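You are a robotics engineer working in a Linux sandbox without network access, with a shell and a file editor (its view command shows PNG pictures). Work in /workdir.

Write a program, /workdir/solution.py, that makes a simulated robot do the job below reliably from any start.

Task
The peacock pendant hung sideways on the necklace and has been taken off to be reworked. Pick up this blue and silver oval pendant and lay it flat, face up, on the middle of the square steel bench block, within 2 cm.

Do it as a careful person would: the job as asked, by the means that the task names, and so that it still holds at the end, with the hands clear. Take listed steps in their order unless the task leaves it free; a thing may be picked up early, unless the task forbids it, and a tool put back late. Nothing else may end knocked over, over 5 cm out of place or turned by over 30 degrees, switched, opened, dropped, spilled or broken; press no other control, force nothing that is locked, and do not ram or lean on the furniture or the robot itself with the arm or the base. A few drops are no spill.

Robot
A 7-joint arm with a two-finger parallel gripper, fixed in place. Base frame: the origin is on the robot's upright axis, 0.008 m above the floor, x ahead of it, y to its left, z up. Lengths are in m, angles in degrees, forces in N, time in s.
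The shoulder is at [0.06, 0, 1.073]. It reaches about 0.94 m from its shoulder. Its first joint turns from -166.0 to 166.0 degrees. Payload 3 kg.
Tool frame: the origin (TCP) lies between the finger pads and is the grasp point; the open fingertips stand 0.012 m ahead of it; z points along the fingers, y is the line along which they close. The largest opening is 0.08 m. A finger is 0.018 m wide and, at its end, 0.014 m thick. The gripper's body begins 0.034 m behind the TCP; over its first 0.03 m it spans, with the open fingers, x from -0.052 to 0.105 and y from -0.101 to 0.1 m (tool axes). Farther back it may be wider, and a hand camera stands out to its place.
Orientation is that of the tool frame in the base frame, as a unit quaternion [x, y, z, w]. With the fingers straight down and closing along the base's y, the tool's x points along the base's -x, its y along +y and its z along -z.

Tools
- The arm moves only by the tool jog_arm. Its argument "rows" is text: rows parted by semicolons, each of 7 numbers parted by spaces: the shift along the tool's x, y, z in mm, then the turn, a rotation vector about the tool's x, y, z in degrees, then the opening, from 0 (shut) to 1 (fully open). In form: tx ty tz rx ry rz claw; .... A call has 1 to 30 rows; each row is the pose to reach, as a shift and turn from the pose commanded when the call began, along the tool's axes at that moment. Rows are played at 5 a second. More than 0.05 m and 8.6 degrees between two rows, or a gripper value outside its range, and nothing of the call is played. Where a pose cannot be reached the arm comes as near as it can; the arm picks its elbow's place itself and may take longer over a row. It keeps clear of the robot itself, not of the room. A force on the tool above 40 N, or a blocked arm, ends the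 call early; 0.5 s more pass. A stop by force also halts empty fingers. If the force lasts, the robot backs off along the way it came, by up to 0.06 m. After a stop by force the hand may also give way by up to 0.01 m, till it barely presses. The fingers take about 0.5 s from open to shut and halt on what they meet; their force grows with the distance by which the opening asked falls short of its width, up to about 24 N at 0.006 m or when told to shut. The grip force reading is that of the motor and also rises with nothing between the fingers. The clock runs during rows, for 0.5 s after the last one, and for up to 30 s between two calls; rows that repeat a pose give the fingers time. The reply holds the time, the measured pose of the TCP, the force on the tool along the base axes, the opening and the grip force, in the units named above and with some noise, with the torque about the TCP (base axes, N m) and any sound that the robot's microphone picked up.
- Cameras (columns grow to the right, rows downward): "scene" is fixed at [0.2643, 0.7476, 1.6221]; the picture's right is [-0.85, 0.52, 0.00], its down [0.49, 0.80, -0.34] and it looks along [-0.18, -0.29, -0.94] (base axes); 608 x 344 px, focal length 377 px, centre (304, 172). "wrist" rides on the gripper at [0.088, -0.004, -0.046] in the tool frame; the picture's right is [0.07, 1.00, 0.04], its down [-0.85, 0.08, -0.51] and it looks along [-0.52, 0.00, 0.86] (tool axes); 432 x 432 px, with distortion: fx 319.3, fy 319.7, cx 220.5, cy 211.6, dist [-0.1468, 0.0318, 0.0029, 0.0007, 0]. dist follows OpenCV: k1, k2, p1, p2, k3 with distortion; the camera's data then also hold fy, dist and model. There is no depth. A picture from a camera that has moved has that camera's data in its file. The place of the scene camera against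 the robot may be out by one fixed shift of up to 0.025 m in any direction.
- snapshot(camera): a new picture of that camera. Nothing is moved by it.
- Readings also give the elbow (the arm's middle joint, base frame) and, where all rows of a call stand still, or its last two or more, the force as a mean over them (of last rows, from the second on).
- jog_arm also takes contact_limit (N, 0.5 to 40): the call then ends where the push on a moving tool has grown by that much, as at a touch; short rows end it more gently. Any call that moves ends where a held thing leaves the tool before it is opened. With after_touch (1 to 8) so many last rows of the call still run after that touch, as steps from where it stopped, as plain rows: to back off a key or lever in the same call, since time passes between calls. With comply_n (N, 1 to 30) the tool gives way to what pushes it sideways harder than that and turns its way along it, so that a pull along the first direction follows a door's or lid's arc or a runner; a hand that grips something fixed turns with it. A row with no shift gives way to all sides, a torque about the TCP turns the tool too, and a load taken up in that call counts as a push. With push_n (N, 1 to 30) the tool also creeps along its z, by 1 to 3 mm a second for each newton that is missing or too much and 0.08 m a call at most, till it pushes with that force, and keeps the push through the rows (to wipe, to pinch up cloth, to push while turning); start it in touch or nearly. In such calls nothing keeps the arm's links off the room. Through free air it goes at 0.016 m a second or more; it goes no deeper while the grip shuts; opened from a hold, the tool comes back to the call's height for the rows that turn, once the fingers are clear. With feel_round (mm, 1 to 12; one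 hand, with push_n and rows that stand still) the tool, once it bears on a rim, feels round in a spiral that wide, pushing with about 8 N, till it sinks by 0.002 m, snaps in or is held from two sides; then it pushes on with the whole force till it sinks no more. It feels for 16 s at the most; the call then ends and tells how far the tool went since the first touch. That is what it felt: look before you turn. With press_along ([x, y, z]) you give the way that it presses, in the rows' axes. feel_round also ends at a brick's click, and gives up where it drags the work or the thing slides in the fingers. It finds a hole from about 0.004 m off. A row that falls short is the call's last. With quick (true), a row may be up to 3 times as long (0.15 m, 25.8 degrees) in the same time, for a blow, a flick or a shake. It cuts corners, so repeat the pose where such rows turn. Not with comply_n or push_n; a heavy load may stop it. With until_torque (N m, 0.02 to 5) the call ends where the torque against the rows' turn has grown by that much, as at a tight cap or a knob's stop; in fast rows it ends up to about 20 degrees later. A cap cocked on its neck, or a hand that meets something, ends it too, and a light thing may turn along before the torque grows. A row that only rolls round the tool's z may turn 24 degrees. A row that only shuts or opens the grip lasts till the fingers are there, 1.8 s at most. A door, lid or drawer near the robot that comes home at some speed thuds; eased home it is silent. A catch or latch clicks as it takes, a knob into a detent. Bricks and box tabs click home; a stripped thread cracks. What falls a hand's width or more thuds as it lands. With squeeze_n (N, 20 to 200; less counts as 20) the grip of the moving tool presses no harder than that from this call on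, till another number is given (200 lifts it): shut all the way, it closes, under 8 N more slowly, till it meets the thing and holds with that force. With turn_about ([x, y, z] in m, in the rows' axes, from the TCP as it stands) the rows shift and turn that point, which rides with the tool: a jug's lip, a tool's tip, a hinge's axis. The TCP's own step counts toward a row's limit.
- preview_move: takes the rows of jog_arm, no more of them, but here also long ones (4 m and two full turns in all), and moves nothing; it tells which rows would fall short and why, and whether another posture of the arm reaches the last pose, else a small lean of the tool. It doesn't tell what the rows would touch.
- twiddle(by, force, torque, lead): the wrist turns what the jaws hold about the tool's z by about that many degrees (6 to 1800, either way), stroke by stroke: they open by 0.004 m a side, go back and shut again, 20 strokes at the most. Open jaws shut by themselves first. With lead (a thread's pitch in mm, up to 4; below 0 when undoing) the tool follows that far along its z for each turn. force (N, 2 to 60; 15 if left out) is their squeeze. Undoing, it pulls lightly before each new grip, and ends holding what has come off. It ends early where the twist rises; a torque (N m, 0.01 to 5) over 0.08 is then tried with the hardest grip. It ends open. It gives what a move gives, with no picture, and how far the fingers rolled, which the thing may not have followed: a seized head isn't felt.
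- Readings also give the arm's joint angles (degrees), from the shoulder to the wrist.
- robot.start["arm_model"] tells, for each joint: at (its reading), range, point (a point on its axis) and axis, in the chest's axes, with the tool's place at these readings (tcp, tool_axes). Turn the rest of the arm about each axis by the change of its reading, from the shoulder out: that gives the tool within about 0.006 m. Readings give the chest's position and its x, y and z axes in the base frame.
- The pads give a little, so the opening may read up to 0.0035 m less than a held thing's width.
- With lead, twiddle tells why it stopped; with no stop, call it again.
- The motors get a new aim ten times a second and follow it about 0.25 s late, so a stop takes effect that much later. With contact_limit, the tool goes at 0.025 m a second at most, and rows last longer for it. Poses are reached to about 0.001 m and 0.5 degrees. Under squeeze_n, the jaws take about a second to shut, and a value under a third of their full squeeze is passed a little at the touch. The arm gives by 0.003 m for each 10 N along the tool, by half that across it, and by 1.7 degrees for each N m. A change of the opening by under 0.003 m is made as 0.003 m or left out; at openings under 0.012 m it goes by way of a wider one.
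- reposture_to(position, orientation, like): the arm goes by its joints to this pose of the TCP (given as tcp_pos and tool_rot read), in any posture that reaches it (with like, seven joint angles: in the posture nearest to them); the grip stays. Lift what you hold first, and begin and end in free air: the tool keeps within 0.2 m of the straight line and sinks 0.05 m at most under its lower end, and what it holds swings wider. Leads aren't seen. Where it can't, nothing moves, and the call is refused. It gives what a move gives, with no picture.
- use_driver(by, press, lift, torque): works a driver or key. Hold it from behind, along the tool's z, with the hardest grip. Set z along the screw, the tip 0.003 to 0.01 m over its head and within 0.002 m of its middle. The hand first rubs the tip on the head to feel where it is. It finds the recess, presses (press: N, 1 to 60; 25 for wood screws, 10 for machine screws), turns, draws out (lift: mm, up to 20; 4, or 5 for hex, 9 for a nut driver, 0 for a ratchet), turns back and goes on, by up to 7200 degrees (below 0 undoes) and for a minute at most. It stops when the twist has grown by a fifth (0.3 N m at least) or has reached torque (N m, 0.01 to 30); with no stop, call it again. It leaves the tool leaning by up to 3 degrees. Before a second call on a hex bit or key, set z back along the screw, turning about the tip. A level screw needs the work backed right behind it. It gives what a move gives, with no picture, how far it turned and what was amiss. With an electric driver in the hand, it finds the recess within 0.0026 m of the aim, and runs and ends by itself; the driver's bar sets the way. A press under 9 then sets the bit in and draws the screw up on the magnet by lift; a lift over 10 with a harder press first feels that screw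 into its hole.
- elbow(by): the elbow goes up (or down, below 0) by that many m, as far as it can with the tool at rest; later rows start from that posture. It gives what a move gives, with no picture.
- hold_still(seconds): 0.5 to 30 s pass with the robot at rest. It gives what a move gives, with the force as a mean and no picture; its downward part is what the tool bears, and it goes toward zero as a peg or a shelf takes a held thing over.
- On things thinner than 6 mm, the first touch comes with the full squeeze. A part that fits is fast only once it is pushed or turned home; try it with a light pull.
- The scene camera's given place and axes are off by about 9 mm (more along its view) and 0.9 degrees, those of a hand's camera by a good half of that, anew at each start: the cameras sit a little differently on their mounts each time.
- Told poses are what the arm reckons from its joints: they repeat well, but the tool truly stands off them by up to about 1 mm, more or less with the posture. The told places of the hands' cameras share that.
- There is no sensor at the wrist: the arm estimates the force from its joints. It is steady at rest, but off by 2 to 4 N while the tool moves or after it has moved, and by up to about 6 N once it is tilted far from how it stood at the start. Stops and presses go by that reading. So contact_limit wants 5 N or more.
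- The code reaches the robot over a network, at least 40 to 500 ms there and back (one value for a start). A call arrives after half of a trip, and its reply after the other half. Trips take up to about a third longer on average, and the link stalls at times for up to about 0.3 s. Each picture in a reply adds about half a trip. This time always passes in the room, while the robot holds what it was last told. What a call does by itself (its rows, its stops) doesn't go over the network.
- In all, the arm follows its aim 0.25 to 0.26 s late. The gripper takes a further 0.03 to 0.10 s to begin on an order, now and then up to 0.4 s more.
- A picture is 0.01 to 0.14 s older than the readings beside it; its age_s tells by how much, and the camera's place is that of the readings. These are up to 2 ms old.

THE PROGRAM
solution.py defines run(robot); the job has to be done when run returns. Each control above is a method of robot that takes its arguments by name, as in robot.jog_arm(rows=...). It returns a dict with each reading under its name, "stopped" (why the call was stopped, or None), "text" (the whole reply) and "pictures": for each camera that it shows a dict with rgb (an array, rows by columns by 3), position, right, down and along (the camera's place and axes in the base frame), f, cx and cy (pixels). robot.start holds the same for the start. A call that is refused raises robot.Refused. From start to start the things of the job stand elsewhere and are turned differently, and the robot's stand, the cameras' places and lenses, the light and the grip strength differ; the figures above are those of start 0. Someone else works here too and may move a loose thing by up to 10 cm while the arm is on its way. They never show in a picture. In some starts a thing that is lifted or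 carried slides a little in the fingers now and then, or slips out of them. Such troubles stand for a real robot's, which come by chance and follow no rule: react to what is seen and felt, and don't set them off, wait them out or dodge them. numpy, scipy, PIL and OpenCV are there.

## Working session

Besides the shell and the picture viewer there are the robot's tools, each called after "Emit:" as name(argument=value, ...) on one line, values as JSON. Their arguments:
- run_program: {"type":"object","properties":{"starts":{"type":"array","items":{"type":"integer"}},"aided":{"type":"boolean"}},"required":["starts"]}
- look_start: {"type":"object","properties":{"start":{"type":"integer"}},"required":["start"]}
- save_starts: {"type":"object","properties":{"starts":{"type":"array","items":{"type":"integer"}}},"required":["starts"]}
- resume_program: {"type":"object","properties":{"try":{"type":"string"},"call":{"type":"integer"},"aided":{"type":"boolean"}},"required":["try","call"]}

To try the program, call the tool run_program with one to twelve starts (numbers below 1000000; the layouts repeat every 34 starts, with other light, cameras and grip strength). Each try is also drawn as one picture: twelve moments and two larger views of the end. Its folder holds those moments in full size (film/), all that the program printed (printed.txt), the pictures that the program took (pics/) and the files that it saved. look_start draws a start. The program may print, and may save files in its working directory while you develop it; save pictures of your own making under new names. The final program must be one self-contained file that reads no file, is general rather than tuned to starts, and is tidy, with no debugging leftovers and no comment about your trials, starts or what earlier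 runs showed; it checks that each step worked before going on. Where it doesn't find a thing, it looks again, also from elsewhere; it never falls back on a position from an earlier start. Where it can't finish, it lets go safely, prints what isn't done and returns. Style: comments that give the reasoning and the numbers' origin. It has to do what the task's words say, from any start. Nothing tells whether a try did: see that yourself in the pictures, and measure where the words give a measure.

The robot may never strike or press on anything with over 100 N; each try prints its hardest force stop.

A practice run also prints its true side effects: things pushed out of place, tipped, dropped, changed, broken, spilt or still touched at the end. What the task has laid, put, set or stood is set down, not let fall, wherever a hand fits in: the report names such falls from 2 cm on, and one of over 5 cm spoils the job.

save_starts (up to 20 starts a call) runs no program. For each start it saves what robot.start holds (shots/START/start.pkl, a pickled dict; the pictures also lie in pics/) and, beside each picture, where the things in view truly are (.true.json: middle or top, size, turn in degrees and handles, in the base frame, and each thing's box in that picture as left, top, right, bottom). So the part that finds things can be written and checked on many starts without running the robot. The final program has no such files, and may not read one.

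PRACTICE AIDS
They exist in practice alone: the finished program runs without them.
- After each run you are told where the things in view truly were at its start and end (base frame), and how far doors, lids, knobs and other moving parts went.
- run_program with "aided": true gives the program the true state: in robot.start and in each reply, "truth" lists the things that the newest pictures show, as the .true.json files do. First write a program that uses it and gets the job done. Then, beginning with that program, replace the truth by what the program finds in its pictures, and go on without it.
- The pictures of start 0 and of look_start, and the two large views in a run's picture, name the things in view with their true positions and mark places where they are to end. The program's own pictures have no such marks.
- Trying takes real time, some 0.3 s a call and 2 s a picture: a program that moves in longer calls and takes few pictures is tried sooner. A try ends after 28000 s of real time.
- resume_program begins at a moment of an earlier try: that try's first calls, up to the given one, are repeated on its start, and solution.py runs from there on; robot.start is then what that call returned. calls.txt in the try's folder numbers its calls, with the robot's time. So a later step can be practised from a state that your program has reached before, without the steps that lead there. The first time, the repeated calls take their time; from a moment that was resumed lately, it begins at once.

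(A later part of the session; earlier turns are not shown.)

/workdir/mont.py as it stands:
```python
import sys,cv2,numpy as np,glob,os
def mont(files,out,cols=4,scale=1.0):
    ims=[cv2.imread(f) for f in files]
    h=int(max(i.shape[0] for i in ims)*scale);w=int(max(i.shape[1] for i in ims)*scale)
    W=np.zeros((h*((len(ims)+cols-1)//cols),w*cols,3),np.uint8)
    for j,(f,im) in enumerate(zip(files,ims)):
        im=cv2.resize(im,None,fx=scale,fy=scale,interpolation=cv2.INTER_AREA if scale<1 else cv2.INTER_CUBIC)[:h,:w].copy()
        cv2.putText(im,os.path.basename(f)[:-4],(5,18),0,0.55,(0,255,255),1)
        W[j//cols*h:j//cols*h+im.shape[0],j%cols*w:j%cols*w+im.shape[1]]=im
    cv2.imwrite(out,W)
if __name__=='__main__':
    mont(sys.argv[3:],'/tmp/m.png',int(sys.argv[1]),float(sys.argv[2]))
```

View /tmp/c.png

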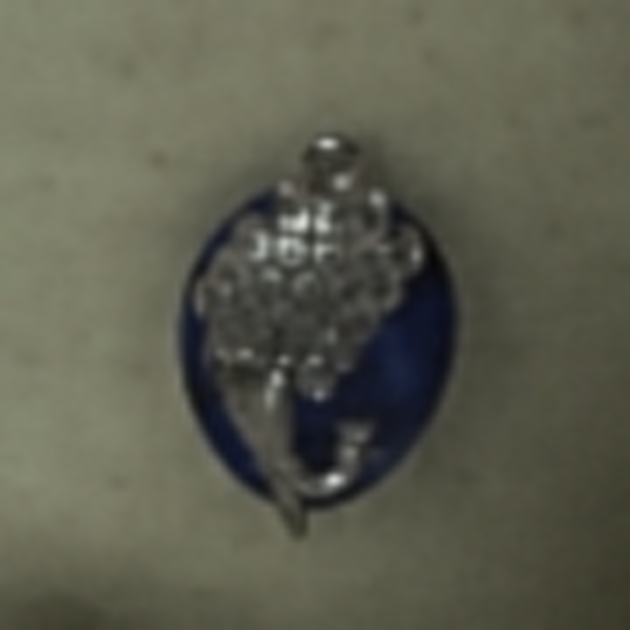

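```bash
cd /workdir; cat > dev/aided2.py <<'E'
import numpy as np, pickle
from scipy.spatial.transform import Rotation as Rot
def down(yaw, tilt=0):
    return Rot.from_euler('z',yaw,degrees=True)*Rot.from_quat([0,1,0,0])*Rot.from_euler('y',tilt,degrees=True)
class Arm:
    def __init__(s,robot):
        s.r=robot; s.last=robot.start; s.claw=1.0; s.log=[]; s.T={}
        s.cp=s.pos; s.yaw=0.0; s.upd(robot.start)
    def upd(s,r):
        for t in r.get('truth',[]): s.T[t['name']]=t
    @property
    def pos(s): return np.array(s.last['tcp_pos'])
    @property
    def rot(s): return Rot.from_quat(s.last['tool_rot'])
    def go(s,p,yaw=None,claw=None,step=0.04,hold=1,**kw):
        yaw=s.yaw if yaw is None else yaw
        c0=s.claw
        if claw is not None: s.claw=claw
        p=np.array(p,float)
        d=down(s.yaw).inv().apply(p-s.cp); w=np.array([0,0,-(yaw-s.yaw)])
        n=int(max(1,np.ceil(np.linalg.norm(d)/step),np.ceil(np.linalg.norm(w)/8),np.ceil(abs(c0-s.claw)/0.1) if np.linalg.norm(d)<1e-4 else 1))
        rows=';'.join(' '.join('%.3f'%v for v in [*(d*1000*k/n),*(w*k/n),c0+(s.claw-c0)*k/n]) for k in list(range(1,n+1))+[n]*hold)
        s.last=r=s.r.jog_arm(rows=rows,**kw)
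        if r['stopped']:
            u=(p-s.cp)/max(1e-9,np.linalg.norm(p-s.cp)); s.cp=s.cp+u*((s.pos-s.cp)@u)
        else: s.cp=p
        s.yaw=yaw
        print('go',np.round(p,4),round(yaw),kw,'err',np.round((s.pos-s.cp)*1000,1),np.round((down(s.yaw).inv()*s.rot).as_rotvec(degrees=True),1),'z',s.pos[2],'F',r['ft_force'],'w',r['gripper_width'],r['gripper_force'],r['stopped'],[k for k in r if k not in('stopped','text','time','tcp_pos','tool_rot','ft_force','wrist_torque','gripper_width','gripper_force','joint angles','elbow','chest position','chest axes','pictures','truth',"joints allow a turn about the tool's z of")])
        return r
    def snap(s,tag,cam='wrist'):
        r=s.r.snapshot(camera=cam); s.upd(r); r['pose']=s.last; r['T']=dict(s.T); s.log.append((tag,r))
        t=s.T['peacock pendant']; print('  snap',tag,t['centre'],t['yaw'],t['tilt'],t['foot_top_z'],s.T['bench block face']['top']); return r
def run(robot):
    a=Arm(robot); a.log.append(('start',robot.start))
    try: job(a)
    finally: pickle.dump(a.log,open('log.pkl','wb'))
def job(a):
    def P(): return np.array(a.T['peacock pendant']['centre'])
    def B(): return np.array(a.T['bench block face']['top'])
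    az=lambda P: np.degrees(np.arctan2(P[1],P[0]-0.06))
    def psi():
        yaw=a.T['peacock pendant']['yaw']+90; th=az(P())
        return th+30+((yaw-th-30+90)%180-90)
    a.go(B()+[0,0,0.22],az(B())); a.snap('b220')
    a.go(B()+[0,0,0.10]); a.snap('b100')
    a.go(B()+[0,0,0.10],az(B())+90); a.snap('b100r')
    a.go(P()+[0,0,0.22],az(P())); a.snap('p220')
    a.go(P()+[0,0,0.10],psi()+(90 if psi()<az(P())+45 else -90)); a.snap('p100r')
    for attempt in range(3):
        for k in range(3):
            a.go(P()+[0,0,0.10],psi(),claw=1); a.snap('p100'); p=P()
            a.go(P()+[0,0,0.05],psi(),claw=0.6); a.snap('p50')
            if np.linalg.norm(P()-p)>0.003: continue
            a.go(P()+[0,0,0.025]); a.snap('p25')
            if np.linalg.norm(P()-p)<0.003: break
        a.go(P()+[0,0,-0.003],contact_limit=6,step=0.003); zt=a.pos[2]
        a.go(a.cp+[0,0,0.0015]); a.snap('touch')
        a.go(a.cp,claw=0,hold=3); a.snap('grip')
        z0=a.pos[2]-zt+0.012
        a.go(a.cp+[0,0,0.038],step=0.01); a.snap('lift')
        if a.last['gripper_width']<0.01: continue
        yaw=az(B())+30+np.clip(a.yaw-az(B())-30,-90,90)
        r=a.go([*B()[:2],a.cp[2]],yaw,step=0.025); a.snap('over')
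        if a.last['gripper_width']<0.01: a.go(a.cp+[0,0,0.2]); a.snap('lost'); continue
        a.go(B()+[0,0,z0-0.006],contact_limit=5,step=0.002); a.snap('set')
        a.go(a.cp+[0,0,0.0005])
        a.go(a.cp,claw=0.45,hold=2); a.snap('open')
        a.go(a.cp+[0,0,0.09],step=0.02); a.snap('after')
        break
    a.go(a.cp+[0,0,0.12],claw=1); a.snap('after2')
E
cp dev/aided2.py solution.py
```

```text
(no output)
```

Emit:
run_program(starts=[1,2,5,9], aided=true)

```text
start 1: the program ran to its end; ended at 59 s after 55 calls; force stops 1, the hardest at 53 N; side effects: none; picture: runs/004_start1/film.png
truly, at the start (base frame, m): peacock pendant middle [0.464, 0.375, 0.772], turned -101.0 degrees; bench block face top [0.433, 0.654, 0.785], turned -62.0 degrees; copper disc middle [0.335, 0.65, 0.767], turned -97.0 degrees
truly, at the end (base frame, m): peacock pendant middle [0.457, 0.453, 0.772], turned -131.0 degrees; bench block face top [0.433, 0.654, 0.785], turned -62.0 degrees; turquoise bead middle [0.471, 0.511, 0.77], turned 47.0 degrees; flat-nose pliers handle middle [0.513, 0.491, 0.77], turned to -0.0 degrees (shut 17.0, open 0.0); flat-nose pliers middle [0.544, 0.472, 0.77], turned 45.0 degrees; steel bench block middle [0.433, 0.654, 0.775], turned -56.0 degrees; chain-nose pliers handle middle [0.64, 0.35, 0.77], turned to -0.0 degrees (shut 17.0, open 0.0); chain-nose pliers middle [0.651, 0.316, 0.77], turned 5.0 degrees; copper disc middle [0.335, 0.65, 0.767], turned -97.0 degrees; carnelian bead middle [0.535, 0.678, 0.77], turned -95.0 degrees; copper disc middle [0.396, 0.737, 0.767], turned -32.0 degrees; copper disc middle [0.376, 0.754, 0.767], turned -33.0 degrees; digital caliper middle [0.502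, 0.776, 0.77], turned -12.0 degrees; caliper slide middle [0.478, 0.794, 0.772], slid to 0.022 (shut 0.0, open 0.1); chasing hammer middle [0.337, 0.79, 0.778], turned 53.0 degrees
truly, parts that move: caliper slide slides from 0 (shut) to 100 (open) mm: 22 at the start, 22 to 22 on the way, 22 at the end; flat-nose pliers handle turns from 17 (shut) to 0 (open) degrees: -0 at the start, -0 to -0 on the way, -0 at the end; chain-nose pliers handle turns from 17 (shut) to 0 (open) degrees: -0 at the start, -0 to -0 on the way, -0 at the end
.048 0.1 None []
  snap touch [0.457, 0.453, 0.772] -107.0 0 [0.766, 0.777] [0.433, 0.654, 0.785]
go [0.457  0.453  0.7882] 163 {} err [-0.3  0.6  0.9] [ 0.   0.2 -0.1] z 0.7891 F [-1.4, -2.4, 4.4] w 0.0 2.7 stopped in row 6: the force on the tool passed its limit at 53 N (the readings are from after the stop); the commanded pose is now the measured one ['mean force', 'stops so far', 'stopped in row 6']
  snap grip [0.457, 0.453, 0.772] -131.0 1 [0.766, 0.778] [0.433, 0.654, 0.785]
go [0.457  0.453  0.8262] 163 {} err [-0.4  0.9 -0.3] [0.  0.2 0. ] z 0.8259 F [-0.1, 0.5, -3.0] w 0.0 3.2 None ['stops so far']
  snap lift [0.457, 0.453, 0.772] -131.0 0 [0.766, 0.777] [0.433, 0.654, 0.785]
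go [0.457 0.453 0.872] 139 {} err [-0.2  0.6  0. ] [ 0.2  0.2 -0.1] z 0.872 F [-0.9, 0.1, -3.1] w 0.08 0.1 None ['stops so far']
  snap p100 [0.457, 0.453, 0.772] -131.0 0 [0.766, 0.777] [0.433, 0.654, 0.785]
go [0.457 0.453 0.822] 139 {} err [-0.2  0.8 -0. ] [ 0.2  0.2 -0.1] z 0.822 F [0.8, 0.0, -0.5] w 0.048 0.0 None ['stops so far']
  snap p50 [0.457, 0.453, 0.772] -131.0 0 [0.766, 0.777] [0.433, 0.654, 0.785]
go [0.457 0.453 0.797] 139 {} err [-0.2  1.   0.2] [ 0.2  0.2 -0.1] z 0.7972 F [0.0, -0.8, -1.0] w 0.048 0.1 None ['stops so far']
  snap p25 [0.457, 0.453, 0.772] -131.0 0 [0.766, 0.777] [0.433, 0.654, 0.785]
go [0.457 0.453 0.769] 139 {'contact_limit': 6} err [-0.3  0.9  0. ] [ 0.3  0.1 -0.1] z 0.7868 F [-1.6, 0.0, 0.7] w 0.048 0.0 stopped in row 5: the force on the tool changed by as much as was asked; the commanded pose now lies on the row's line, as far along as the tool got ['stops so far', 'stopped in row 5']
go [0.457  0.453  0.7883] 139 {} err [-0.1  0.9 -0.5] [ 0.2  0.2 -0.1] z 0.7878 F [0.7, 0.3, -0.5] w 0.048 0.1 None ['stops so far']
  snap touch [0.457, 0.453, 0.772] -131.0 0 [0.766, 0.777] [0.433, 0.654, 0.785]
go [0.457  0.453  0.7883] 139 {} err [-0.2  1.1  0.7] [ 0.3  0.1 -0.1] z 0.789 F [1.3, 0.5, 2.1] w 0.0 22.6 None ['mean force', 'stops so far']
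  snap grip [0.457, 0.453, 0.772] -131.0 0 [0.766, 0.777] [0.433, 0.654, 0.785]
go [0.457  0.453  0.8263] 139 {} err [-0.1  0.5 -0.5] [ 0.3  0.1 -0.1] z 0.8258 F [-0.3, -0.7, -0.4] w 0.0 22.0 None ['stops so far']
  snap lift [0.457, 0.453, 0.772] -131.0 0 [0.766, 0.777] [0.433, 0.654, 0.785]
go [0.457  0.453  0.9463] 139 {} err [-0.8  0.7  0.7] [-0.   0.3 -0.1] z 0.947 F [1.4, 1.4, -1.6] w 0.08 0.1 None ['stops so far']
  snap after2 [0.457, 0.453, 0.772] -131.0 0 [0.766, 0.777] [0.433, 0.654, 0.785]

start 2: the program ran to its end; ended at 55 s after 34 calls; force stops 0; side effects: none; picture: runs/004_start2/film.png
truly, at the start (base frame, m): peacock pendant middle [0.164, 0.454, 0.766], turned -142.0 degrees; bench block face top [0.314, 0.704, 0.779], turned -56.0 degrees; copper disc middle [0.224, 0.769, 0.761], turned -67.0 degrees; steel bench block middle [0.314, 0.704, 0.77], turned -50.0 degrees
truly, at the end (base frame, m): peacock pendant middle [0.314, 0.704, 0.785], turned -142.0 degrees; bench block face top [0.314, 0.704, 0.779], turned -56.0 degrees; steel bench block middle [0.314, 0.704, 0.77], turned -50.0 degrees; copper disc middle [0.272, 0.781, 0.761], turned -77.0 degrees; copper disc middle [0.224, 0.769, 0.761], turned -67.0 degrees; copper disc middle [0.275, 0.811, 0.761], turned -81.0 degrees; carnelian bead middle [0.468, 0.721, 0.764], turned -46.0 degrees; caliper slide middle [0.386, 0.867, 0.767], slid to 0.022 (shut 0.0, open 0.1); digital caliper middle [0.416, 0.861, 0.765], turned 14.0 degrees; chasing hammer middle [0.184, 0.878, 0.773], turned 21.0 degrees; flat-nose pliers handle middle [0.454, 0.53, 0.765], turned to -0.0 degrees (shut 17.0, open 0.0); flat-nose pliers middle [0.488, 0.534, 0.765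], turned 84.0 degrees; bead organiser box middle [0.584, 0.747, 0.774], turned -73.0 degrees; chain-nose pliers middle [0.566, 0.43, 0.765], turned -61.0 degrees; chain-nose pliers handle middle [0.592, 0.454, 0.765], turned to -0.0 degrees (shut 17.0, open 0.0)
truly, parts that move: caliper slide slides from 0 (shut) to 100 (open) mm: 22 at the start, 22 to 22 on the way, 22 at the end; flat-nose pliers handle turns from 17 (shut) to 0 (open) degrees: -0 at the start, -0 to -0 on the way, -0 at the end; large jump ring end turns from 0 (shut) to 35 (open) degrees: -0 at the start, -0 to -0 on the way, -0 at the end; chain-nose pliers handle turns from 17 (shut) to 0 (open) degrees: -0 at the start, -0 to -0 on the way, -0 at the end
0.164, 0.454, 0.766] -142.0 0 [0.76, 0.772] [0.314, 0.704, 0.779]
go [0.164 0.454 0.791] 128 {} err [ 0.1  0.2 -0.1] [-0.1  0.2  0.2] z 0.7909 F [-0.9, 0.6, -0.6] w 0.0478 0.0 None []
  snap p25 [0.164, 0.454, 0.766] -142.0 0 [0.76, 0.772] [0.314, 0.704, 0.779]
go [0.164 0.454 0.763] 128 {'contact_limit': 6} err [1.  0.3 0. ] [-0.1  0.2  0.2] z 0.7729 F [-1.7, 0.5, -2.2] w 0.0478 0.1 stopped in row 9: the force on the tool changed by as much as was asked; the commanded pose now lies on the row's line, as far along as the tool got ['stopped in row 9']
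go [0.164  0.454  0.7744] 128 {} err [ 0.5 -0.2  0. ] [-0.1  0.2  0.2] z 0.7744 F [-1.1, 0.3, -2.6] w 0.0478 0.1 None []
  snap touch [0.164, 0.454, 0.766] -142.0 0 [0.76, 0.772] [0.314, 0.704, 0.779]
go [0.164  0.454  0.7744] 128 {} err [ 0.5 -0.2 -0.1] [-0.1  0.2  0.2] z 0.7743 F [-1.1, 0.2, -2.5] w 0.0209 21.8 None ['mean force']
  snap grip [0.164, 0.454, 0.766] -142.0 0 [0.76, 0.772] [0.314, 0.704, 0.779]
go [0.164  0.454  0.8124] 128 {} err [ 0.2 -0.7 -0.6] [-0.1  0.2  0.2] z 0.8118 F [-1.2, 1.1, -2.1] w 0.0209 21.5 None []
  snap lift [0.164, 0.454, 0.804] -142.0 0 [0.798, 0.809] [0.314, 0.704, 0.779]
go [0.314  0.704  0.8124] 128 {} err [-0.1  0.3  0.1] [-0.1  0.2  0.2] z 0.8125 F [-2.3, 0.4, -1.7] w 0.0209 21.9 None []
  snap over [0.313, 0.705, 0.804] -142.0 0 [0.799, 0.81] [0.314, 0.704, 0.779]
go [0.314  0.704  0.7864] 128 {'contact_limit': 5} err [ 0.3 -0.1  0. ] [-0.1  0.2  0.2] z 0.7933 F [-3.5, -0.8, -0.3] w 0.0209 21.6 stopped in row 13: the force on the tool changed by as much as was asked; the commanded pose now lies on the row's line, as far along as the tool got ['stopped in row 13']
  snap set [0.314, 0.704, 0.785] -142.0 0 [0.779, 0.791] [0.314, 0.704, 0.779]
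go [0.314  0.704  0.7938] 128 {} err [ 0.3  0.  -0.5] [-0.1  0.2  0.2] z 0.7933 F [-3.4, -0.8, -0.6] w 0.0209 22.2 None []
go [0.314  0.704  0.7938] 128 {} err [ 0.3  0.  -0.5] [-0.1  0.2  0.2] z 0.7933 F [-3.4, -0.7, -0.6] w 0.0355 0.1 None ['mean force']
  snap open [0.314, 0.704, 0.785] -142.0 0 [0.779, 0.791] [0.314, 0.704, 0.779]
go [0.314  0.704  0.8838] 128 {} err [-0.4  0.  -0.2] [-0.1  0.2  0.2] z 0.8836 F [-1.2, 0.7, -1.6] w 0.0355 0.1 None []
  snap after [0.314, 0.704, 0.785] -142.0 0 [0.779, 0.791] [0.314, 0.704, 0.779]
go [0.314  0.704  1.0038] 128 {} err [-0.1  0.   0. ] [ 0.1 -0.2  0.2] z 1.0038 F [-1.6, 0.1, -1.2] w 0.0797 0.1 None []
  snap after2 [0.314, 0.704, 0.785] -142.0 0 [0.779, 0.791] [0.314, 0.704, 0.779]

start 5: the program ran to its end; ended at 41 s after 34 calls; force stops 0; side effects: none; picture: runs/004_start5/film.png
truly, at the start (base frame, m): peacock pendant middle [0.06, 0.604, 0.762], turned -99.0 degrees; bench block face top [0.259, 0.69, 0.775], turned -45.0 degrees; chain-nose pliers middle [0.512, 0.4, 0.76], turned -47.0 degrees; chain-nose pliers handle middle [0.533, 0.43, 0.761], turned to -0.0 degrees (shut 17.0, open 0.0); flat-nose pliers middle [0.452, 0.565, 0.76], turned 17.0 degrees; stone bead link middle [0.652, 0.38, 0.76], turned 140.0 degrees; wire-wrapped silk bead middle [0.652, 0.412, 0.761], turned -78.0 degrees; stone bead link middle [0.675, 0.361, 0.76], turned -40.0 degrees; flat-nose pliers handle middle [0.434, 0.596, 0.761], turned to -0.0 degrees (shut 17.0, open 0.0); stone bead link middle [0.671, 0.454, 0.76], turned 89.0 degrees; wire-wrapped silk bead middle [0.706, 0.356, 0.761], turned -41.0 degrees; round pendant blank middle [0.697, 0.286, 0.757], turned -40.0 degrees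; small clear bag middle [0.705, 0.422, 0.757]; stone bead link middle [0.734, 0.351, 0.76], turned -136.0 degrees; wire-wrapped silk bead middle [0.701, 0.502, 0.761], turned -59.0 degrees; wire-wrapped silk bead middle [0.758, 0.362, 0.761], turned 11.0 degrees
truly, at the end (base frame, m): peacock pendant middle [0.26, 0.69, 0.781], turned -99.0 degrees; bench block face top [0.259, 0.69, 0.775], turned -45.0 degrees; steel bench block middle [0.259, 0.69, 0.766], turned -39.0 degrees; copper disc middle [0.22, 0.751, 0.757], turned -60.0 degrees; carnelian bead middle [0.352, 0.677, 0.76], turned -91.0 degrees; copper disc middle [0.192, 0.755, 0.757], turned -48.0 degrees; copper disc middle [0.217, 0.788, 0.757], turned -12.0 degrees; digital caliper middle [0.263, 0.808, 0.761], turned -30.0 degrees; caliper slide middle [0.245, 0.833, 0.762], slid to 0.022 (shut 0.0, open 0.1); flat-nose pliers handle middle [0.434, 0.596, 0.761], turned to -0.0 degrees (shut 17.0, open 0.0); flat-nose pliers middle [0.452, 0.565, 0.76], turned 17.0 degrees; chasing hammer middle [0.159, 0.909, 0.769], turned 24.0 degrees; bead organiser box middle [0.517, 0.723, 0.77], turned -49.0 degrees; bead box lid middle [0.582, 0.778, 0.848], turned to 105.0 degrees (shut 0.0, open 105.0); white task lamp post middle [0.44, 1.041, 1.059], turned to -0.0 degrees (shut 0.0, open 60.0); white task lamp switch middle [0.408, 1.003, 0.789], turned to 60.0 degrees (shut 0.0, open 60.0)
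truly, parts that move: chain-nose pliers handle turns from 17 (shut) to 0 (open) degrees: -0 at the start, -0 to -0 on the way, -0 at the end; flat-nose pliers handle turns from 17 (shut) to 0 (open) degrees: -0 at the start, -0 to -0 on the way, -0 at the end; caliper slide slides from 0 (shut) to 100 (open) mm: 22 at the start, 22 to 22 on the way, 22 at the end; bead box lid turns from 0 (shut) to 105 (open) degrees: 105 at the start, 105 to 105 on the way, 105 at the end; white task lamp post turns from 0 (shut) to 60 (open) degrees: -0 at the start, -0 to -0 on the way, -0 at the end; white task lamp switch turns from 0 (shut) to 60 (open) degrees: 60 at the start, 60 to 60 on the way, 60 at the end
.5] [0.1 0.2 0.2] z 0.8115 F [2.3, 0.4, 1.1] w 0.0481 0.1 None []
  snap p50 [0.06, 0.604, 0.762] -99.0 0 [0.756, 0.767] [0.259, 0.69, 0.775]
go [0.06  0.604 0.787] 171 {} err [-0.4 -0.1 -0.4] [0.1 0.2 0.2] z 0.7866 F [0.9, 0.1, 1.5] w 0.0481 0.1 None []
  snap p25 [0.06, 0.604, 0.762] -99.0 0 [0.756, 0.767] [0.259, 0.69, 0.775]
go [0.06  0.604 0.759] 171 {'contact_limit': 6} err [-0.1  0.5  0. ] [0.  0.1 0.2] z 0.7682 F [1.4, 0.4, 1.3] w 0.0481 0.1 stopped in row 9: the force on the tool changed by as much as was asked; the commanded pose now lies on the row's line, as far along as the tool got ['stopped in row 9']
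go [0.06   0.604  0.7697] 171 {} err [ 0.   0.2 -0.4] [0.1 0.2 0.2] z 0.7693 F [2.1, 0.8, -1.1] w 0.0481 0.0 None []
  snap touch [0.06, 0.604, 0.762] -99.0 0 [0.756, 0.767] [0.259, 0.69, 0.775]
go [0.06   0.604  0.7697] 171 {} err [-0.1  0.1 -0.6] [0.1 0.2 0.2] z 0.7691 F [2.2, 0.7, -1.3] w 0.0205 31.3 None ['mean force']
  snap grip [0.06, 0.604, 0.762] -98.0 0 [0.756, 0.768] [0.259, 0.69, 0.775]
go [0.06   0.604  0.8077] 171 {} err [ 0.2 -0.5 -0.4] [0.1 0.2 0.2] z 0.8073 F [1.4, 1.4, -1.6] w 0.0205 30.8 None []
  snap lift [0.06, 0.604, 0.8] -98.0 0 [0.794, 0.806] [0.259, 0.69, 0.775]
go [0.259  0.69   0.8077] 171 {} err [ 0.  -0.5  0.5] [0.1 0.2 0.2] z 0.8082 F [1.0, 0.0, -0.6] w 0.0205 30.4 None []
  snap over [0.259, 0.69, 0.801] -98.0 0 [0.795, 0.807] [0.259, 0.69, 0.775]
go [0.259  0.69   0.7819] 171 {'contact_limit': 5} err [0.6 0.3 0. ] [0.1 0.2 0.2] z 0.7883 F [2.2, -0.5, -0.4] w 0.0205 31.0 stopped in row 13: the force on the tool changed by as much as was asked; the commanded pose now lies on the row's line, as far along as the tool got ['stopped in row 13']
  snap set [0.26, 0.69, 0.781] -98.0 0 [0.775, 0.787] [0.259, 0.69, 0.775]
go [0.259  0.69   0.7888] 171 {} err [ 0.5  0.3 -0.5] [0.1 0.2 0.2] z 0.7883 F [2.2, -0.5, -0.8] w 0.0205 30.7 None []
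go [0.259  0.69   0.7888] 171 {} err [ 0.6  0.3 -0.6] [0.1 0.2 0.2] z 0.7882 F [2.1, -0.2, -1.0] w 0.0356 0.0 None ['mean force']
  snap open [0.26, 0.69, 0.781] -99.0 0 [0.775, 0.786] [0.259, 0.69, 0.775]
go [0.259  0.69   0.8788] 171 {} err [ 0.1  0.2 -0.5] [0.1 0.2 0.2] z 0.8783 F [0.8, 1.5, -0.8] w 0.0356 0.1 None []
  snap after [0.26, 0.69, 0.781] -99.0 0 [0.775, 0.786] [0.259, 0.69, 0.775]
go [0.259  0.69   0.9988] 171 {} err [ 0.3  0.2 -0.3] [0.2 0.2 0.1] z 0.9985 F [2.5, 1.1, 1.0] w 0.0799 0.2 None []
  snap after2 [0.26, 0.69, 0.781] -99.0 0 [0.775, 0.786] [0.259, 0.69, 0.775]

start 9: the program ran to its end; ended at 38 s after 34 calls; force stops 0; side effects: none; picture: runs/004_start9/film.png
truly, at the start (base frame, m): peacock pendant middle [0.115, 0.652, 0.771], turned -123.0 degrees; bench block face top [0.419, 0.686, 0.784], turned -49.0 degrees; chain-nose pliers middle [0.663, 0.385, 0.77], turned -33.0 degrees; flat-nose pliers middle [0.592, 0.55, 0.769], turned -29.0 degrees; chain-nose pliers handle middle [0.677, 0.422, 0.77], turned to -0.0 degrees (shut 17.0, open 0.0)
truly, at the end (base frame, m): peacock pendant middle [0.419, 0.686, 0.79], turned -123.0 degrees; bench block face top [0.419, 0.686, 0.784], turned -49.0 degrees; steel bench block middle [0.419, 0.686, 0.774], turned -43.0 degrees; carnelian bead middle [0.487, 0.707, 0.769], turned -40.0 degrees; turquoise bead middle [0.478, 0.642, 0.769], turned 39.0 degrees; copper disc middle [0.43, 0.773, 0.766], turned -80.0 degrees; copper disc middle [0.372, 0.79, 0.766], turned 5.0 degrees; copper disc middle [0.342, 0.774, 0.766], turned -28.0 degrees; digital caliper middle [0.499, 0.824, 0.769], turned -85.0 degrees; caliper slide middle [0.509, 0.853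, 0.771], slid to 0.022 (shut 0.0, open 0.1); chasing hammer middle [0.278, 0.796, 0.777], turned 52.0 degrees
truly, parts that move: chain-nose pliers handle turns from 17 (shut) to 0 (open) degrees: -0 at the start, -0 to -0 on the way, -0 at the end; caliper slide slides from 0 (shut) to 100 (open) mm: 22 at the start, 22 to 22 on the way, 22 at the end; flat-nose pliers handle turns from 17 (shut) to 0 (open) degrees: -0 at the start, -0 to -0 on the way, -0 at the end; bead box lid turns from 0 (shut) to 105 (open) degrees: 105 at the start, 105 to 105 on the way, 105 at the end; large jump ring end turns from 0 (shut) to 35 (open) degrees: 0 at the start, 0 to 0 on the way, 0 at the end
]
  snap p50 [0.115, 0.652, 0.771] -123.0 0 [0.765, 0.776] [0.419, 0.686, 0.784]
go [0.115 0.652 0.796] 147 {} err [ 0.6  0.4 -0.7] [ 0.2 -0.1 -0.1] z 0.7953 F [0.8, 1.5, -0.8] w 0.0479 0.0 None []
  snap p25 [0.115, 0.652, 0.771] -123.0 0 [0.765, 0.776] [0.419, 0.686, 0.784]
go [0.115 0.652 0.768] 147 {'contact_limit': 6} err [0.2 0.3 0. ] [ 0.1 -0.1 -0.1] z 0.7774 F [0.2, 0.3, 0.7] w 0.0479 0.0 stopped in row 8: the force on the tool changed by as much as was asked; the commanded pose now lies on the row's line, as far along as the tool got ['stopped in row 8']
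go [0.115  0.652  0.7789] 147 {} err [ 0.1  0.1 -0.1] [ 0.2 -0.1 -0.1] z 0.7788 F [0.1, 0.1, -0.4] w 0.0479 0.0 None []
  snap touch [0.115, 0.652, 0.771] -123.0 0 [0.765, 0.776] [0.419, 0.686, 0.784]
go [0.115  0.652  0.7789] 147 {} err [ 0.   0.  -0.2] [ 0.2 -0.1 -0.1] z 0.7787 F [0.2, 0.1, -0.3] w 0.0205 34.5 None ['mean force']
  snap grip [0.115, 0.652, 0.771] -123.0 0 [0.765, 0.776] [0.419, 0.686, 0.784]
go [0.115  0.652  0.8169] 147 {} err [-0.1  0.1  0.1] [ 0.2 -0.1 -0.1] z 0.817 F [-0.4, -0.4, -1.2] w 0.0205 34.8 None []
  snap lift [0.115, 0.652, 0.809] -123.0 0 [0.803, 0.815] [0.419, 0.686, 0.784]
go [0.419  0.686  0.8169] 147 {} err [ 0.1 -0.1  0.1] [ 0.3  0.  -0.1] z 0.817 F [0.6, -1.0, 1.2] w 0.0205 34.4 None []
  snap over [0.419, 0.686, 0.809] -123.0 0 [0.803, 0.815] [0.419, 0.686, 0.784]
go [0.419  0.686  0.7913] 147 {'contact_limit': 5} err [0.2 0.4 0. ] [ 0.2 -0.1 -0.1] z 0.7978 F [-0.1, -0.4, 0.2] w 0.0205 35.1 stopped in row 12: the force on the tool changed by as much as was asked; the commanded pose now lies on the row's line, as far along as the tool got ['stopped in row 12']
  snap set [0.419, 0.686, 0.79] -123.0 0 [0.784, 0.795] [0.419, 0.686, 0.784]
go [0.419  0.686  0.7983] 147 {} err [ 0.3  0.4 -0.5] [ 0.2 -0.1 -0.1] z 0.7978 F [-0.1, -0.3, 0.2] w 0.0205 34.7 None []
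go [0.419  0.686  0.7983] 147 {} err [ 0.3  0.4 -0.5] [ 0.2 -0.1 -0.1] z 0.7978 F [-0.1, -0.4, 0.2] w 0.0353 0.1 None ['mean force']
  snap open [0.419, 0.686, 0.79] -123.0 0 [0.784, 0.795] [0.419, 0.686, 0.784]
go [0.419  0.686  0.8883] 147 {} err [ 0.   0.4 -0.7] [ 0.2 -0.1 -0.1] z 0.8876 F [0.3, -0.6, 0.6] w 0.0353 0.1 None []
  snap after [0.419, 0.686, 0.79] -123.0 0 [0.784, 0.795] [0.419, 0.686, 0.784]
go [0.419  0.686  1.0083] 147 {} err [ 0.3  0.3 -0.2] [ 0.3 -0.1 -0.1] z 1.0081 F [0.0, -0.2, 1.4] w 0.0802 0.1 None []
  snap after2 [0.419, 0.686, 0.79] -123.0 0 [0.784, 0.795] [0.419, 0.686, 0.784]
```

```bash
cd /workdir; cut -c1-170 runs/004_start1/printed.txt | sed -n 10,44p; python mont.py 6 0.65 $(ls runs/004_start1/pics/*wrist.png | sed -n 2,25p)
```

```text
  snap p100r [0.464, 0.375, 0.772] -101.0 0 [0.766, 0.777] [0.433, 0.654, 0.785]
go [0.464 0.375 0.872] -11 {} err [-0.1 -0.4 -0.4] [-0.2  0.1  0. ] z 0.8716 F [-0.9, 1.6, -2.9] w 0.08 0.2 None []
  snap p100 [0.464, 0.375, 0.772] -101.0 0 [0.766, 0.777] [0.433, 0.654, 0.785]
go [0.464 0.375 0.822] -11 {} err [-0.4 -0.2 -0.4] [-0.3  0.   0. ] z 0.8216 F [-0.4, -1.7, -0.5] w 0.048 0.0 None []
  snap p50 [0.459, 0.432, 0.772] -102.0 0 [0.766, 0.777] [0.433, 0.654, 0.785]
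go [0.459 0.432 0.872] -12 {} err [ 0.1 -0.1 -0.4] [ 0.2 -0.  -0.1] z 0.8716 F [0.8, 0.8, -0.9] w 0.0797 0.0 None []
  snap p100 [0.458, 0.453, 0.772] -98.0 0 [0.766, 0.777] [0.433, 0.654, 0.785]
go [0.458 0.453 0.822] -8 {} err [-0.2  0.2 -0.4] [-0.1  0.2  0. ] z 0.8216 F [0.9, -2.0, -1.3] w 0.048 0.1 None []
  snap p50 [0.458, 0.453, 0.772] -98.0 0 [0.766, 0.777] [0.433, 0.654, 0.785]
go [0.458 0.453 0.797] -8 {} err [-0.4 -0.2  0.1] [-0.1  0.2  0. ] z 0.7971 F [-0.3, 0.5, -1.9] w 0.048 0.1 None []
  snap p25 [0.458, 0.453, 0.772] -98.0 0 [0.766, 0.777] [0.433, 0.654, 0.785]
go [0.458 0.453 0.769] -8 {'contact_limit': 6} err [0.1 0.  0. ] [-0.2  0.2  0. ] z 0.7866 F [-0.6, 1.0, 3.1] w 0.048 0.1 stopped in row 6: the force on the tool changed 
go [0.458  0.453  0.7881] -8 {} err [-0.1 -0.2 -0.1] [-0.1  0.2  0. ] z 0.788 F [0.8, 0.2, 1.3] w 0.048 0.1 None []
  snap touch [0.458, 0.453, 0.772] -98.0 0 [0.766, 0.777] [0.433, 0.654, 0.785]
go [0.458  0.453  0.7881] -8 {} err [-0.1  0.   0.7] [-0.2  0.4  0. ] z 0.7888 F [-0.9, -1.7, 0.4] w 0.0 4.2 None ['mean force']
  snap grip [0.457, 0.453, 0.772] -107.0 0 [0.766, 0.777] [0.433, 0.654, 0.785]
go [0.458  0.453  0.8261] -8 {} err [-0.1 -0.4  0. ] [-0.2  0.2  0. ] z 0.8261 F [-1.1, -0.1, -2.7] w 0.0 4.3 None []
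  snap lift [0.457, 0.453, 0.772] -107.0 0 [0.766, 0.777] [0.433, 0.654, 0.785]
go [0.457 0.453 0.872] 163 {} err [-0.1  0.  -0.6] [ 0.   0.2 -0.1] z 0.8714 F [-1.9, -0.5, -2.1] w 0.08 0.0 None []
  snap p100 [0.457, 0.453, 0.772] -107.0 0 [0.766, 0.777] [0.433, 0.654, 0.785]
go [0.457 0.453 0.822] 163 {} err [-0.1  0.1 -0.2] [0.  0.2 0. ] z 0.8218 F [-0.3, 0.4, -1.0] w 0.048 0.0 None []
  snap p50 [0.457, 0.453, 0.772] -107.0 0 [0.766, 0.777] [0.433, 0.654, 0.785]
go [0.457 0.453 0.797] 163 {} err [-0.1  0.2 -0.4] [ 0.   0.2 -0.1] z 0.7966 F [-0.3, -0.2, 0.0] w 0.048 0.1 None []
  snap p25 [0.457, 0.453, 0.772] -107.0 0 [0.766, 0.777] [0.433, 0.654, 0.785]
go [0.457 0.453 0.769] 163 {'contact_limit': 6} err [0.1 0.5 0. ] [0.  0.2 0. ] z 0.7867 F [-1.9, 1.5, 1.8] w 0.048 0.0 stopped in row 5: the force on the tool changed by
go [0.457  0.453  0.7882] 163 {} err [ 0.   0.3 -0.4] [0.  0.2 0. ] z 0.7878 F [-2.3, 0.6, 0.3] w 0.048 0.1 None []
  snap touch [0.457, 0.453, 0.772] -107.0 0 [0.766, 0.777] [0.433, 0.654, 0.785]
go [0.457  0.453  0.7882] 163 {} err [-0.3  0.6  0.9] [ 0.   0.2 -0.1] z 0.7891 F [-1.4, -2.4, 4.4] w 0.0 2.7 stopped in row 6: the force on the tool passed its limit at 
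  snap grip [0.457, 0.453, 0.772] -131.0 1 [0.766, 0.778] [0.433, 0.654, 0.785]
go [0.457  0.453  0.8262] 163 {} err [-0.4  0.9 -0.3] [0.  0.2 0. ] z 0.8259 F [-0.1, 0.5, -3.0] w 0.0 3.2 None ['stops so far']
  snap lift [0.457, 0.453, 0.772] -131.0 0 [0.766, 0.777] [0.433, 0.654, 0.785]
go [0.457 0.453 0.872] 139 {} err [-0.2  0.6  0. ] [ 0.2  0.2 -0.1] z 0.872 F [-0.9, 0.1, -3.1] w 0.08 0.1 None ['stops so far']
  snap p100 [0.457, 0.453, 0.772] -131.0 0 [0.766, 0.777] [0.433, 0.654, 0.785]
go [0.457 0.453 0.822] 139 {} err [-0.2  0.8 -0. ] [ 0.2  0.2 -0.1] z 0.822 F [0.8, 0.0, -0.5] w 0.048 0.0 None ['stops so far']
  snap p50 [0.457, 0.453, 0.772] -131.0 0 [0.766, 0.777] [0.433, 0.654, 0.785]
```

View /tmp/m.png

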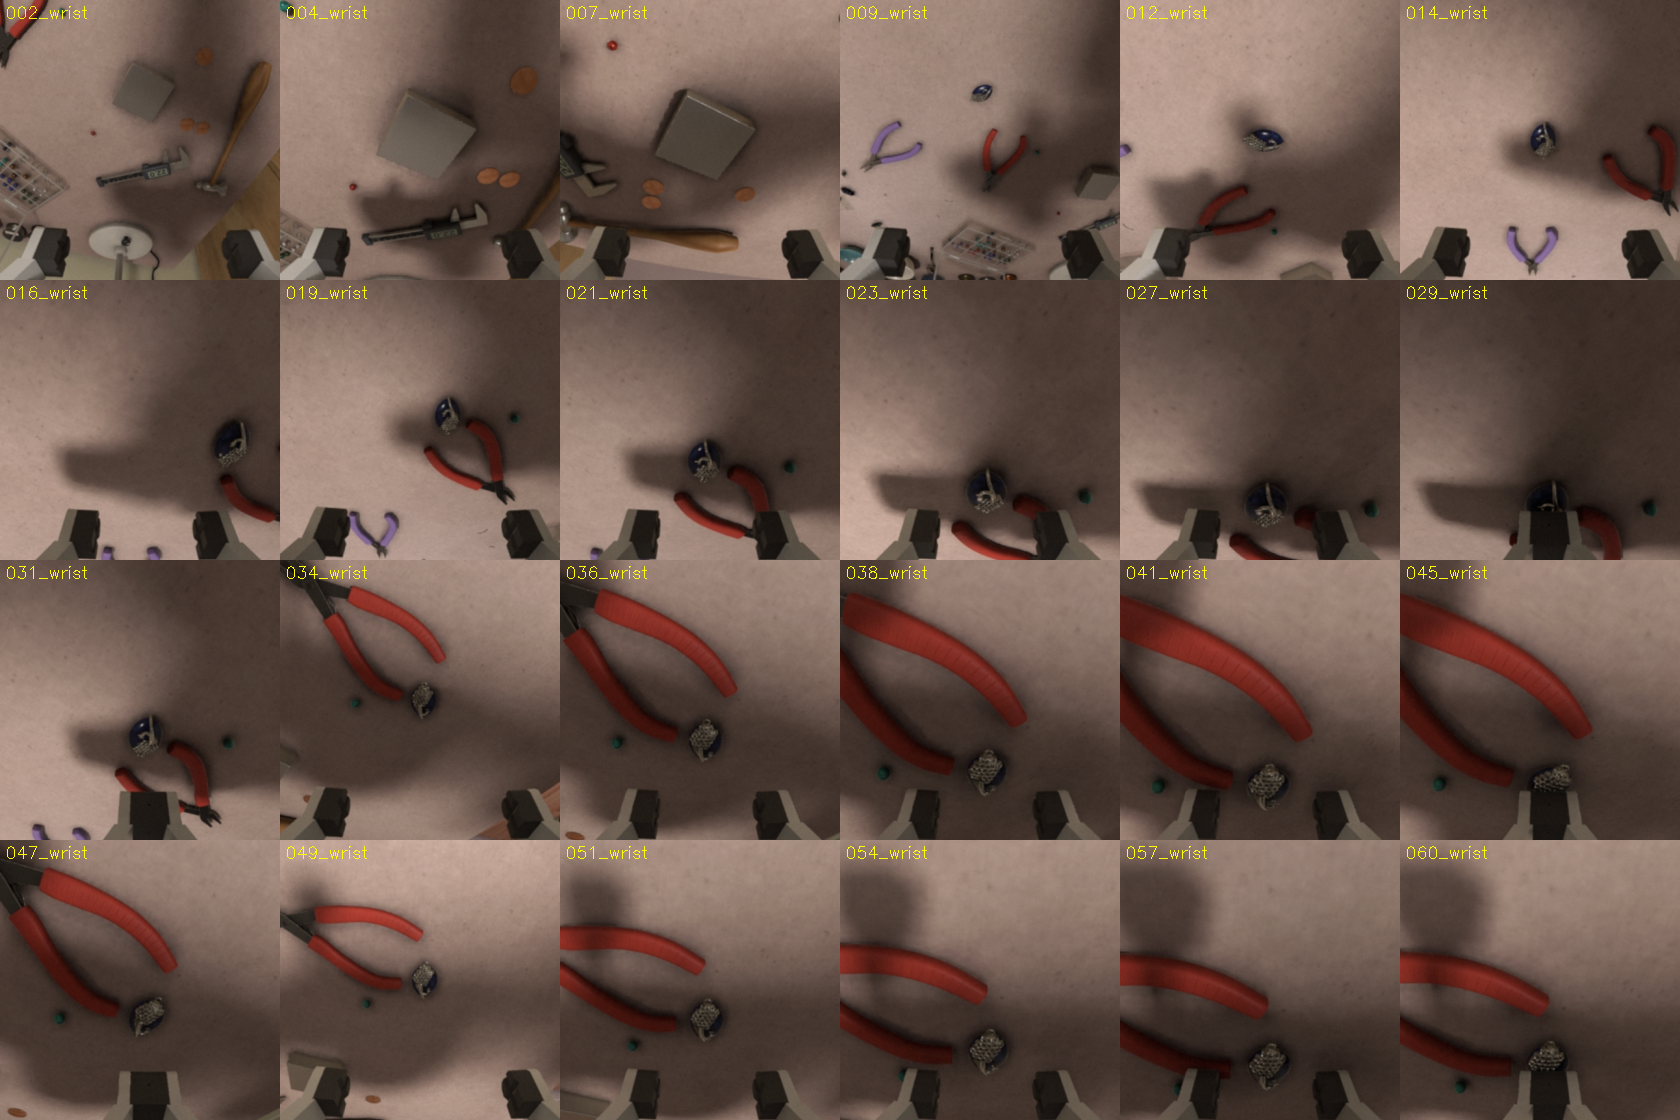

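```bash
cd /workdir; cat > dev/aided3.py <<'E'
import numpy as np, pickle
from scipy.spatial.transform import Rotation as Rot
LOG=open('log.txt','w')
def down(yaw, tilt=0):
    return Rot.from_euler('z',yaw,degrees=True)*Rot.from_quat([0,1,0,0])*Rot.from_euler('y',tilt,degrees=True)
class Arm:
    def __init__(s,robot):
        s.r=robot; s.last=robot.start; s.claw=1.0; s.log=[]; s.T={}
        s.cp=s.pos; s.yaw=0.0; s.tilt=0; s.upd(robot.start)
    def upd(s,r):
        for t in r.get('truth',[]): s.T[t['name']]=t
    @property
    def pos(s): return np.array(s.last['tcp_pos'])
    @property
    def rot(s): return Rot.from_quat(s.last['tool_rot'])
    def go(s,p,yaw=None,claw=None,step=0.04,hold=1,tilt=0,**kw):
        yaw=s.yaw if yaw is None else yaw
        c0=s.claw
        if claw is not None: s.claw=claw
        p=np.array(p,float); R0=down(s.yaw,s.tilt)
        d=R0.inv().apply(p-s.cp)
        n=int(max(1,np.ceil(np.linalg.norm(d)/step),np.ceil(np.hypot(yaw-s.yaw,tilt-s.tilt)/8),np.ceil(abs(c0-s.claw)/0.1) if np.linalg.norm(d)<1e-4 else 1))
        w=lambda f:(R0.inv()*down(s.yaw+(yaw-s.yaw)*f,s.tilt+(tilt-s.tilt)*f)).as_rotvec(degrees=True)
        rows=';'.join(' '.join('%.3f'%v for v in [*(d*1000*k/n),*w(k/n),c0+(s.claw-c0)*k/n]) for k in list(range(1,n+1))+[n]*hold)
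        s.last=r=s.r.jog_arm(rows=rows,**kw)
        if r['stopped']:
            u=(p-s.cp)/max(1e-9,np.linalg.norm(p-s.cp)); s.cp=s.cp+u*((s.pos-s.cp)@u)
        else: s.cp=p
        s.yaw=yaw; s.tilt=tilt
        print('go',np.round(p,4),round(yaw),kw,'err',np.round((s.pos-s.cp)*1000,1),np.round((down(s.yaw,s.tilt).inv()*s.rot).as_rotvec(degrees=True),1),'z',s.pos[2],'F',r['ft_force'],'w',r['gripper_width'],r['gripper_force'],r['stopped'],file=LOG,flush=True)
        return r
    def snap(s,tag,cam='wrist'):
        r=s.r.snapshot(camera=cam); s.upd(r); r['pose']=s.last; r['T']=dict(s.T); s.log.append((tag,r))
        t=s.T['peacock pendant']; print('  snap',tag,t['centre'],t['yaw'],t['tilt'],t['foot_top_z'],s.T['bench block face']['top'],file=LOG,flush=True); return r
def run(robot):
    a=Arm(robot); a.log.append(('start',robot.start))
    try: job(a)
    finally: pickle.dump(a.log,open('log.pkl','wb'))
def job(a):
    def P(): return np.array(a.T['peacock pendant']['centre'])
    def B(): return np.array(a.T['bench block face']['top'])
    az=lambda P: np.degrees(np.arctan2(P[1],P[0]-0.06))
    def psi():
        yaw=a.T['peacock pendant']['yaw']+90; th=az(P())
        return th+30+((yaw-th-30+90)%180-90)
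    a.go(B()+[0,0,0.22],az(B())); a.snap('b220')
    a.go(B()+[0,0,0.10]); a.snap('b100')
    th=az(P()); u=np.array([np.cos(np.radians(th)),np.sin(np.radians(th)),0]); v=np.array([-u[1],u[0],0])
    a.go(P()+[0,0,0.22],az(P())); a.snap('p220')
    a.go(P()+[0,0,0.22]+v*0.06); a.snap('p220s')
    a.go(P()+[0,0,0.12]+u*0.07,th,tilt=25); a.snap('p120t')
    a.go(P()+[0,0,0.10],th); a.snap('p100a')
    a.go(P()+[0,0,0.10],th+120); a.snap('p100r')
    for attempt in range(2):
        for k in range(3):
            a.go(P()+[0,0,0.10],psi(),claw=1); a.snap('p100'); p=P()
            a.go(P()+[0,0,0.05],psi(),claw=0.6); a.snap('p50')
            if np.linalg.norm(P()-p)>0.003: continue
            a.go(P()+[0,0,0.025],claw=0.4); a.snap('p25')
            if np.linalg.norm(P()-p)<0.003: break
        a.go(P()+[0,0,-0.003],contact_limit=6,step=0.003); zt=a.pos[2]
        if zt>P()[2]+0.0095: a.go(a.cp+[0,0,0.05]); print('blocked'); break
        a.go(a.cp+[0,0,0.0015]); a.snap('touch')
        a.go(a.cp,claw=0,hold=3); a.snap('grip')
        z0=a.pos[2]-zt+0.012
        a.go(a.cp+[0,0,0.038],step=0.01); a.snap('lift')
        if a.last['gripper_width']<0.01: print('lost at lift'); continue
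        yaw=az(B())+30+np.clip(a.yaw-az(B())-30,-90,90)
        r=a.go([*B()[:2],a.cp[2]],yaw,step=0.025); a.snap('over')
        if a.last['gripper_width']<0.01: print('lost on way'); a.go(a.cp+[0,0,0.2]); a.snap('lost'); continue
        a.go(B()+[0,0,z0-0.006],contact_limit=5,step=0.002); a.snap('set')
        a.go(a.cp+[0,0,0.0005])
        a.go(a.cp,claw=0.45,hold=2)
        a.go(a.cp+[0,0,0.09],step=0.02); a.snap('after')
        break
    a.go(a.cp+[0,0,0.12],claw=1); a.snap('after2')
E
cp dev/aided3.py solution.py
```

```text
(no output)
```

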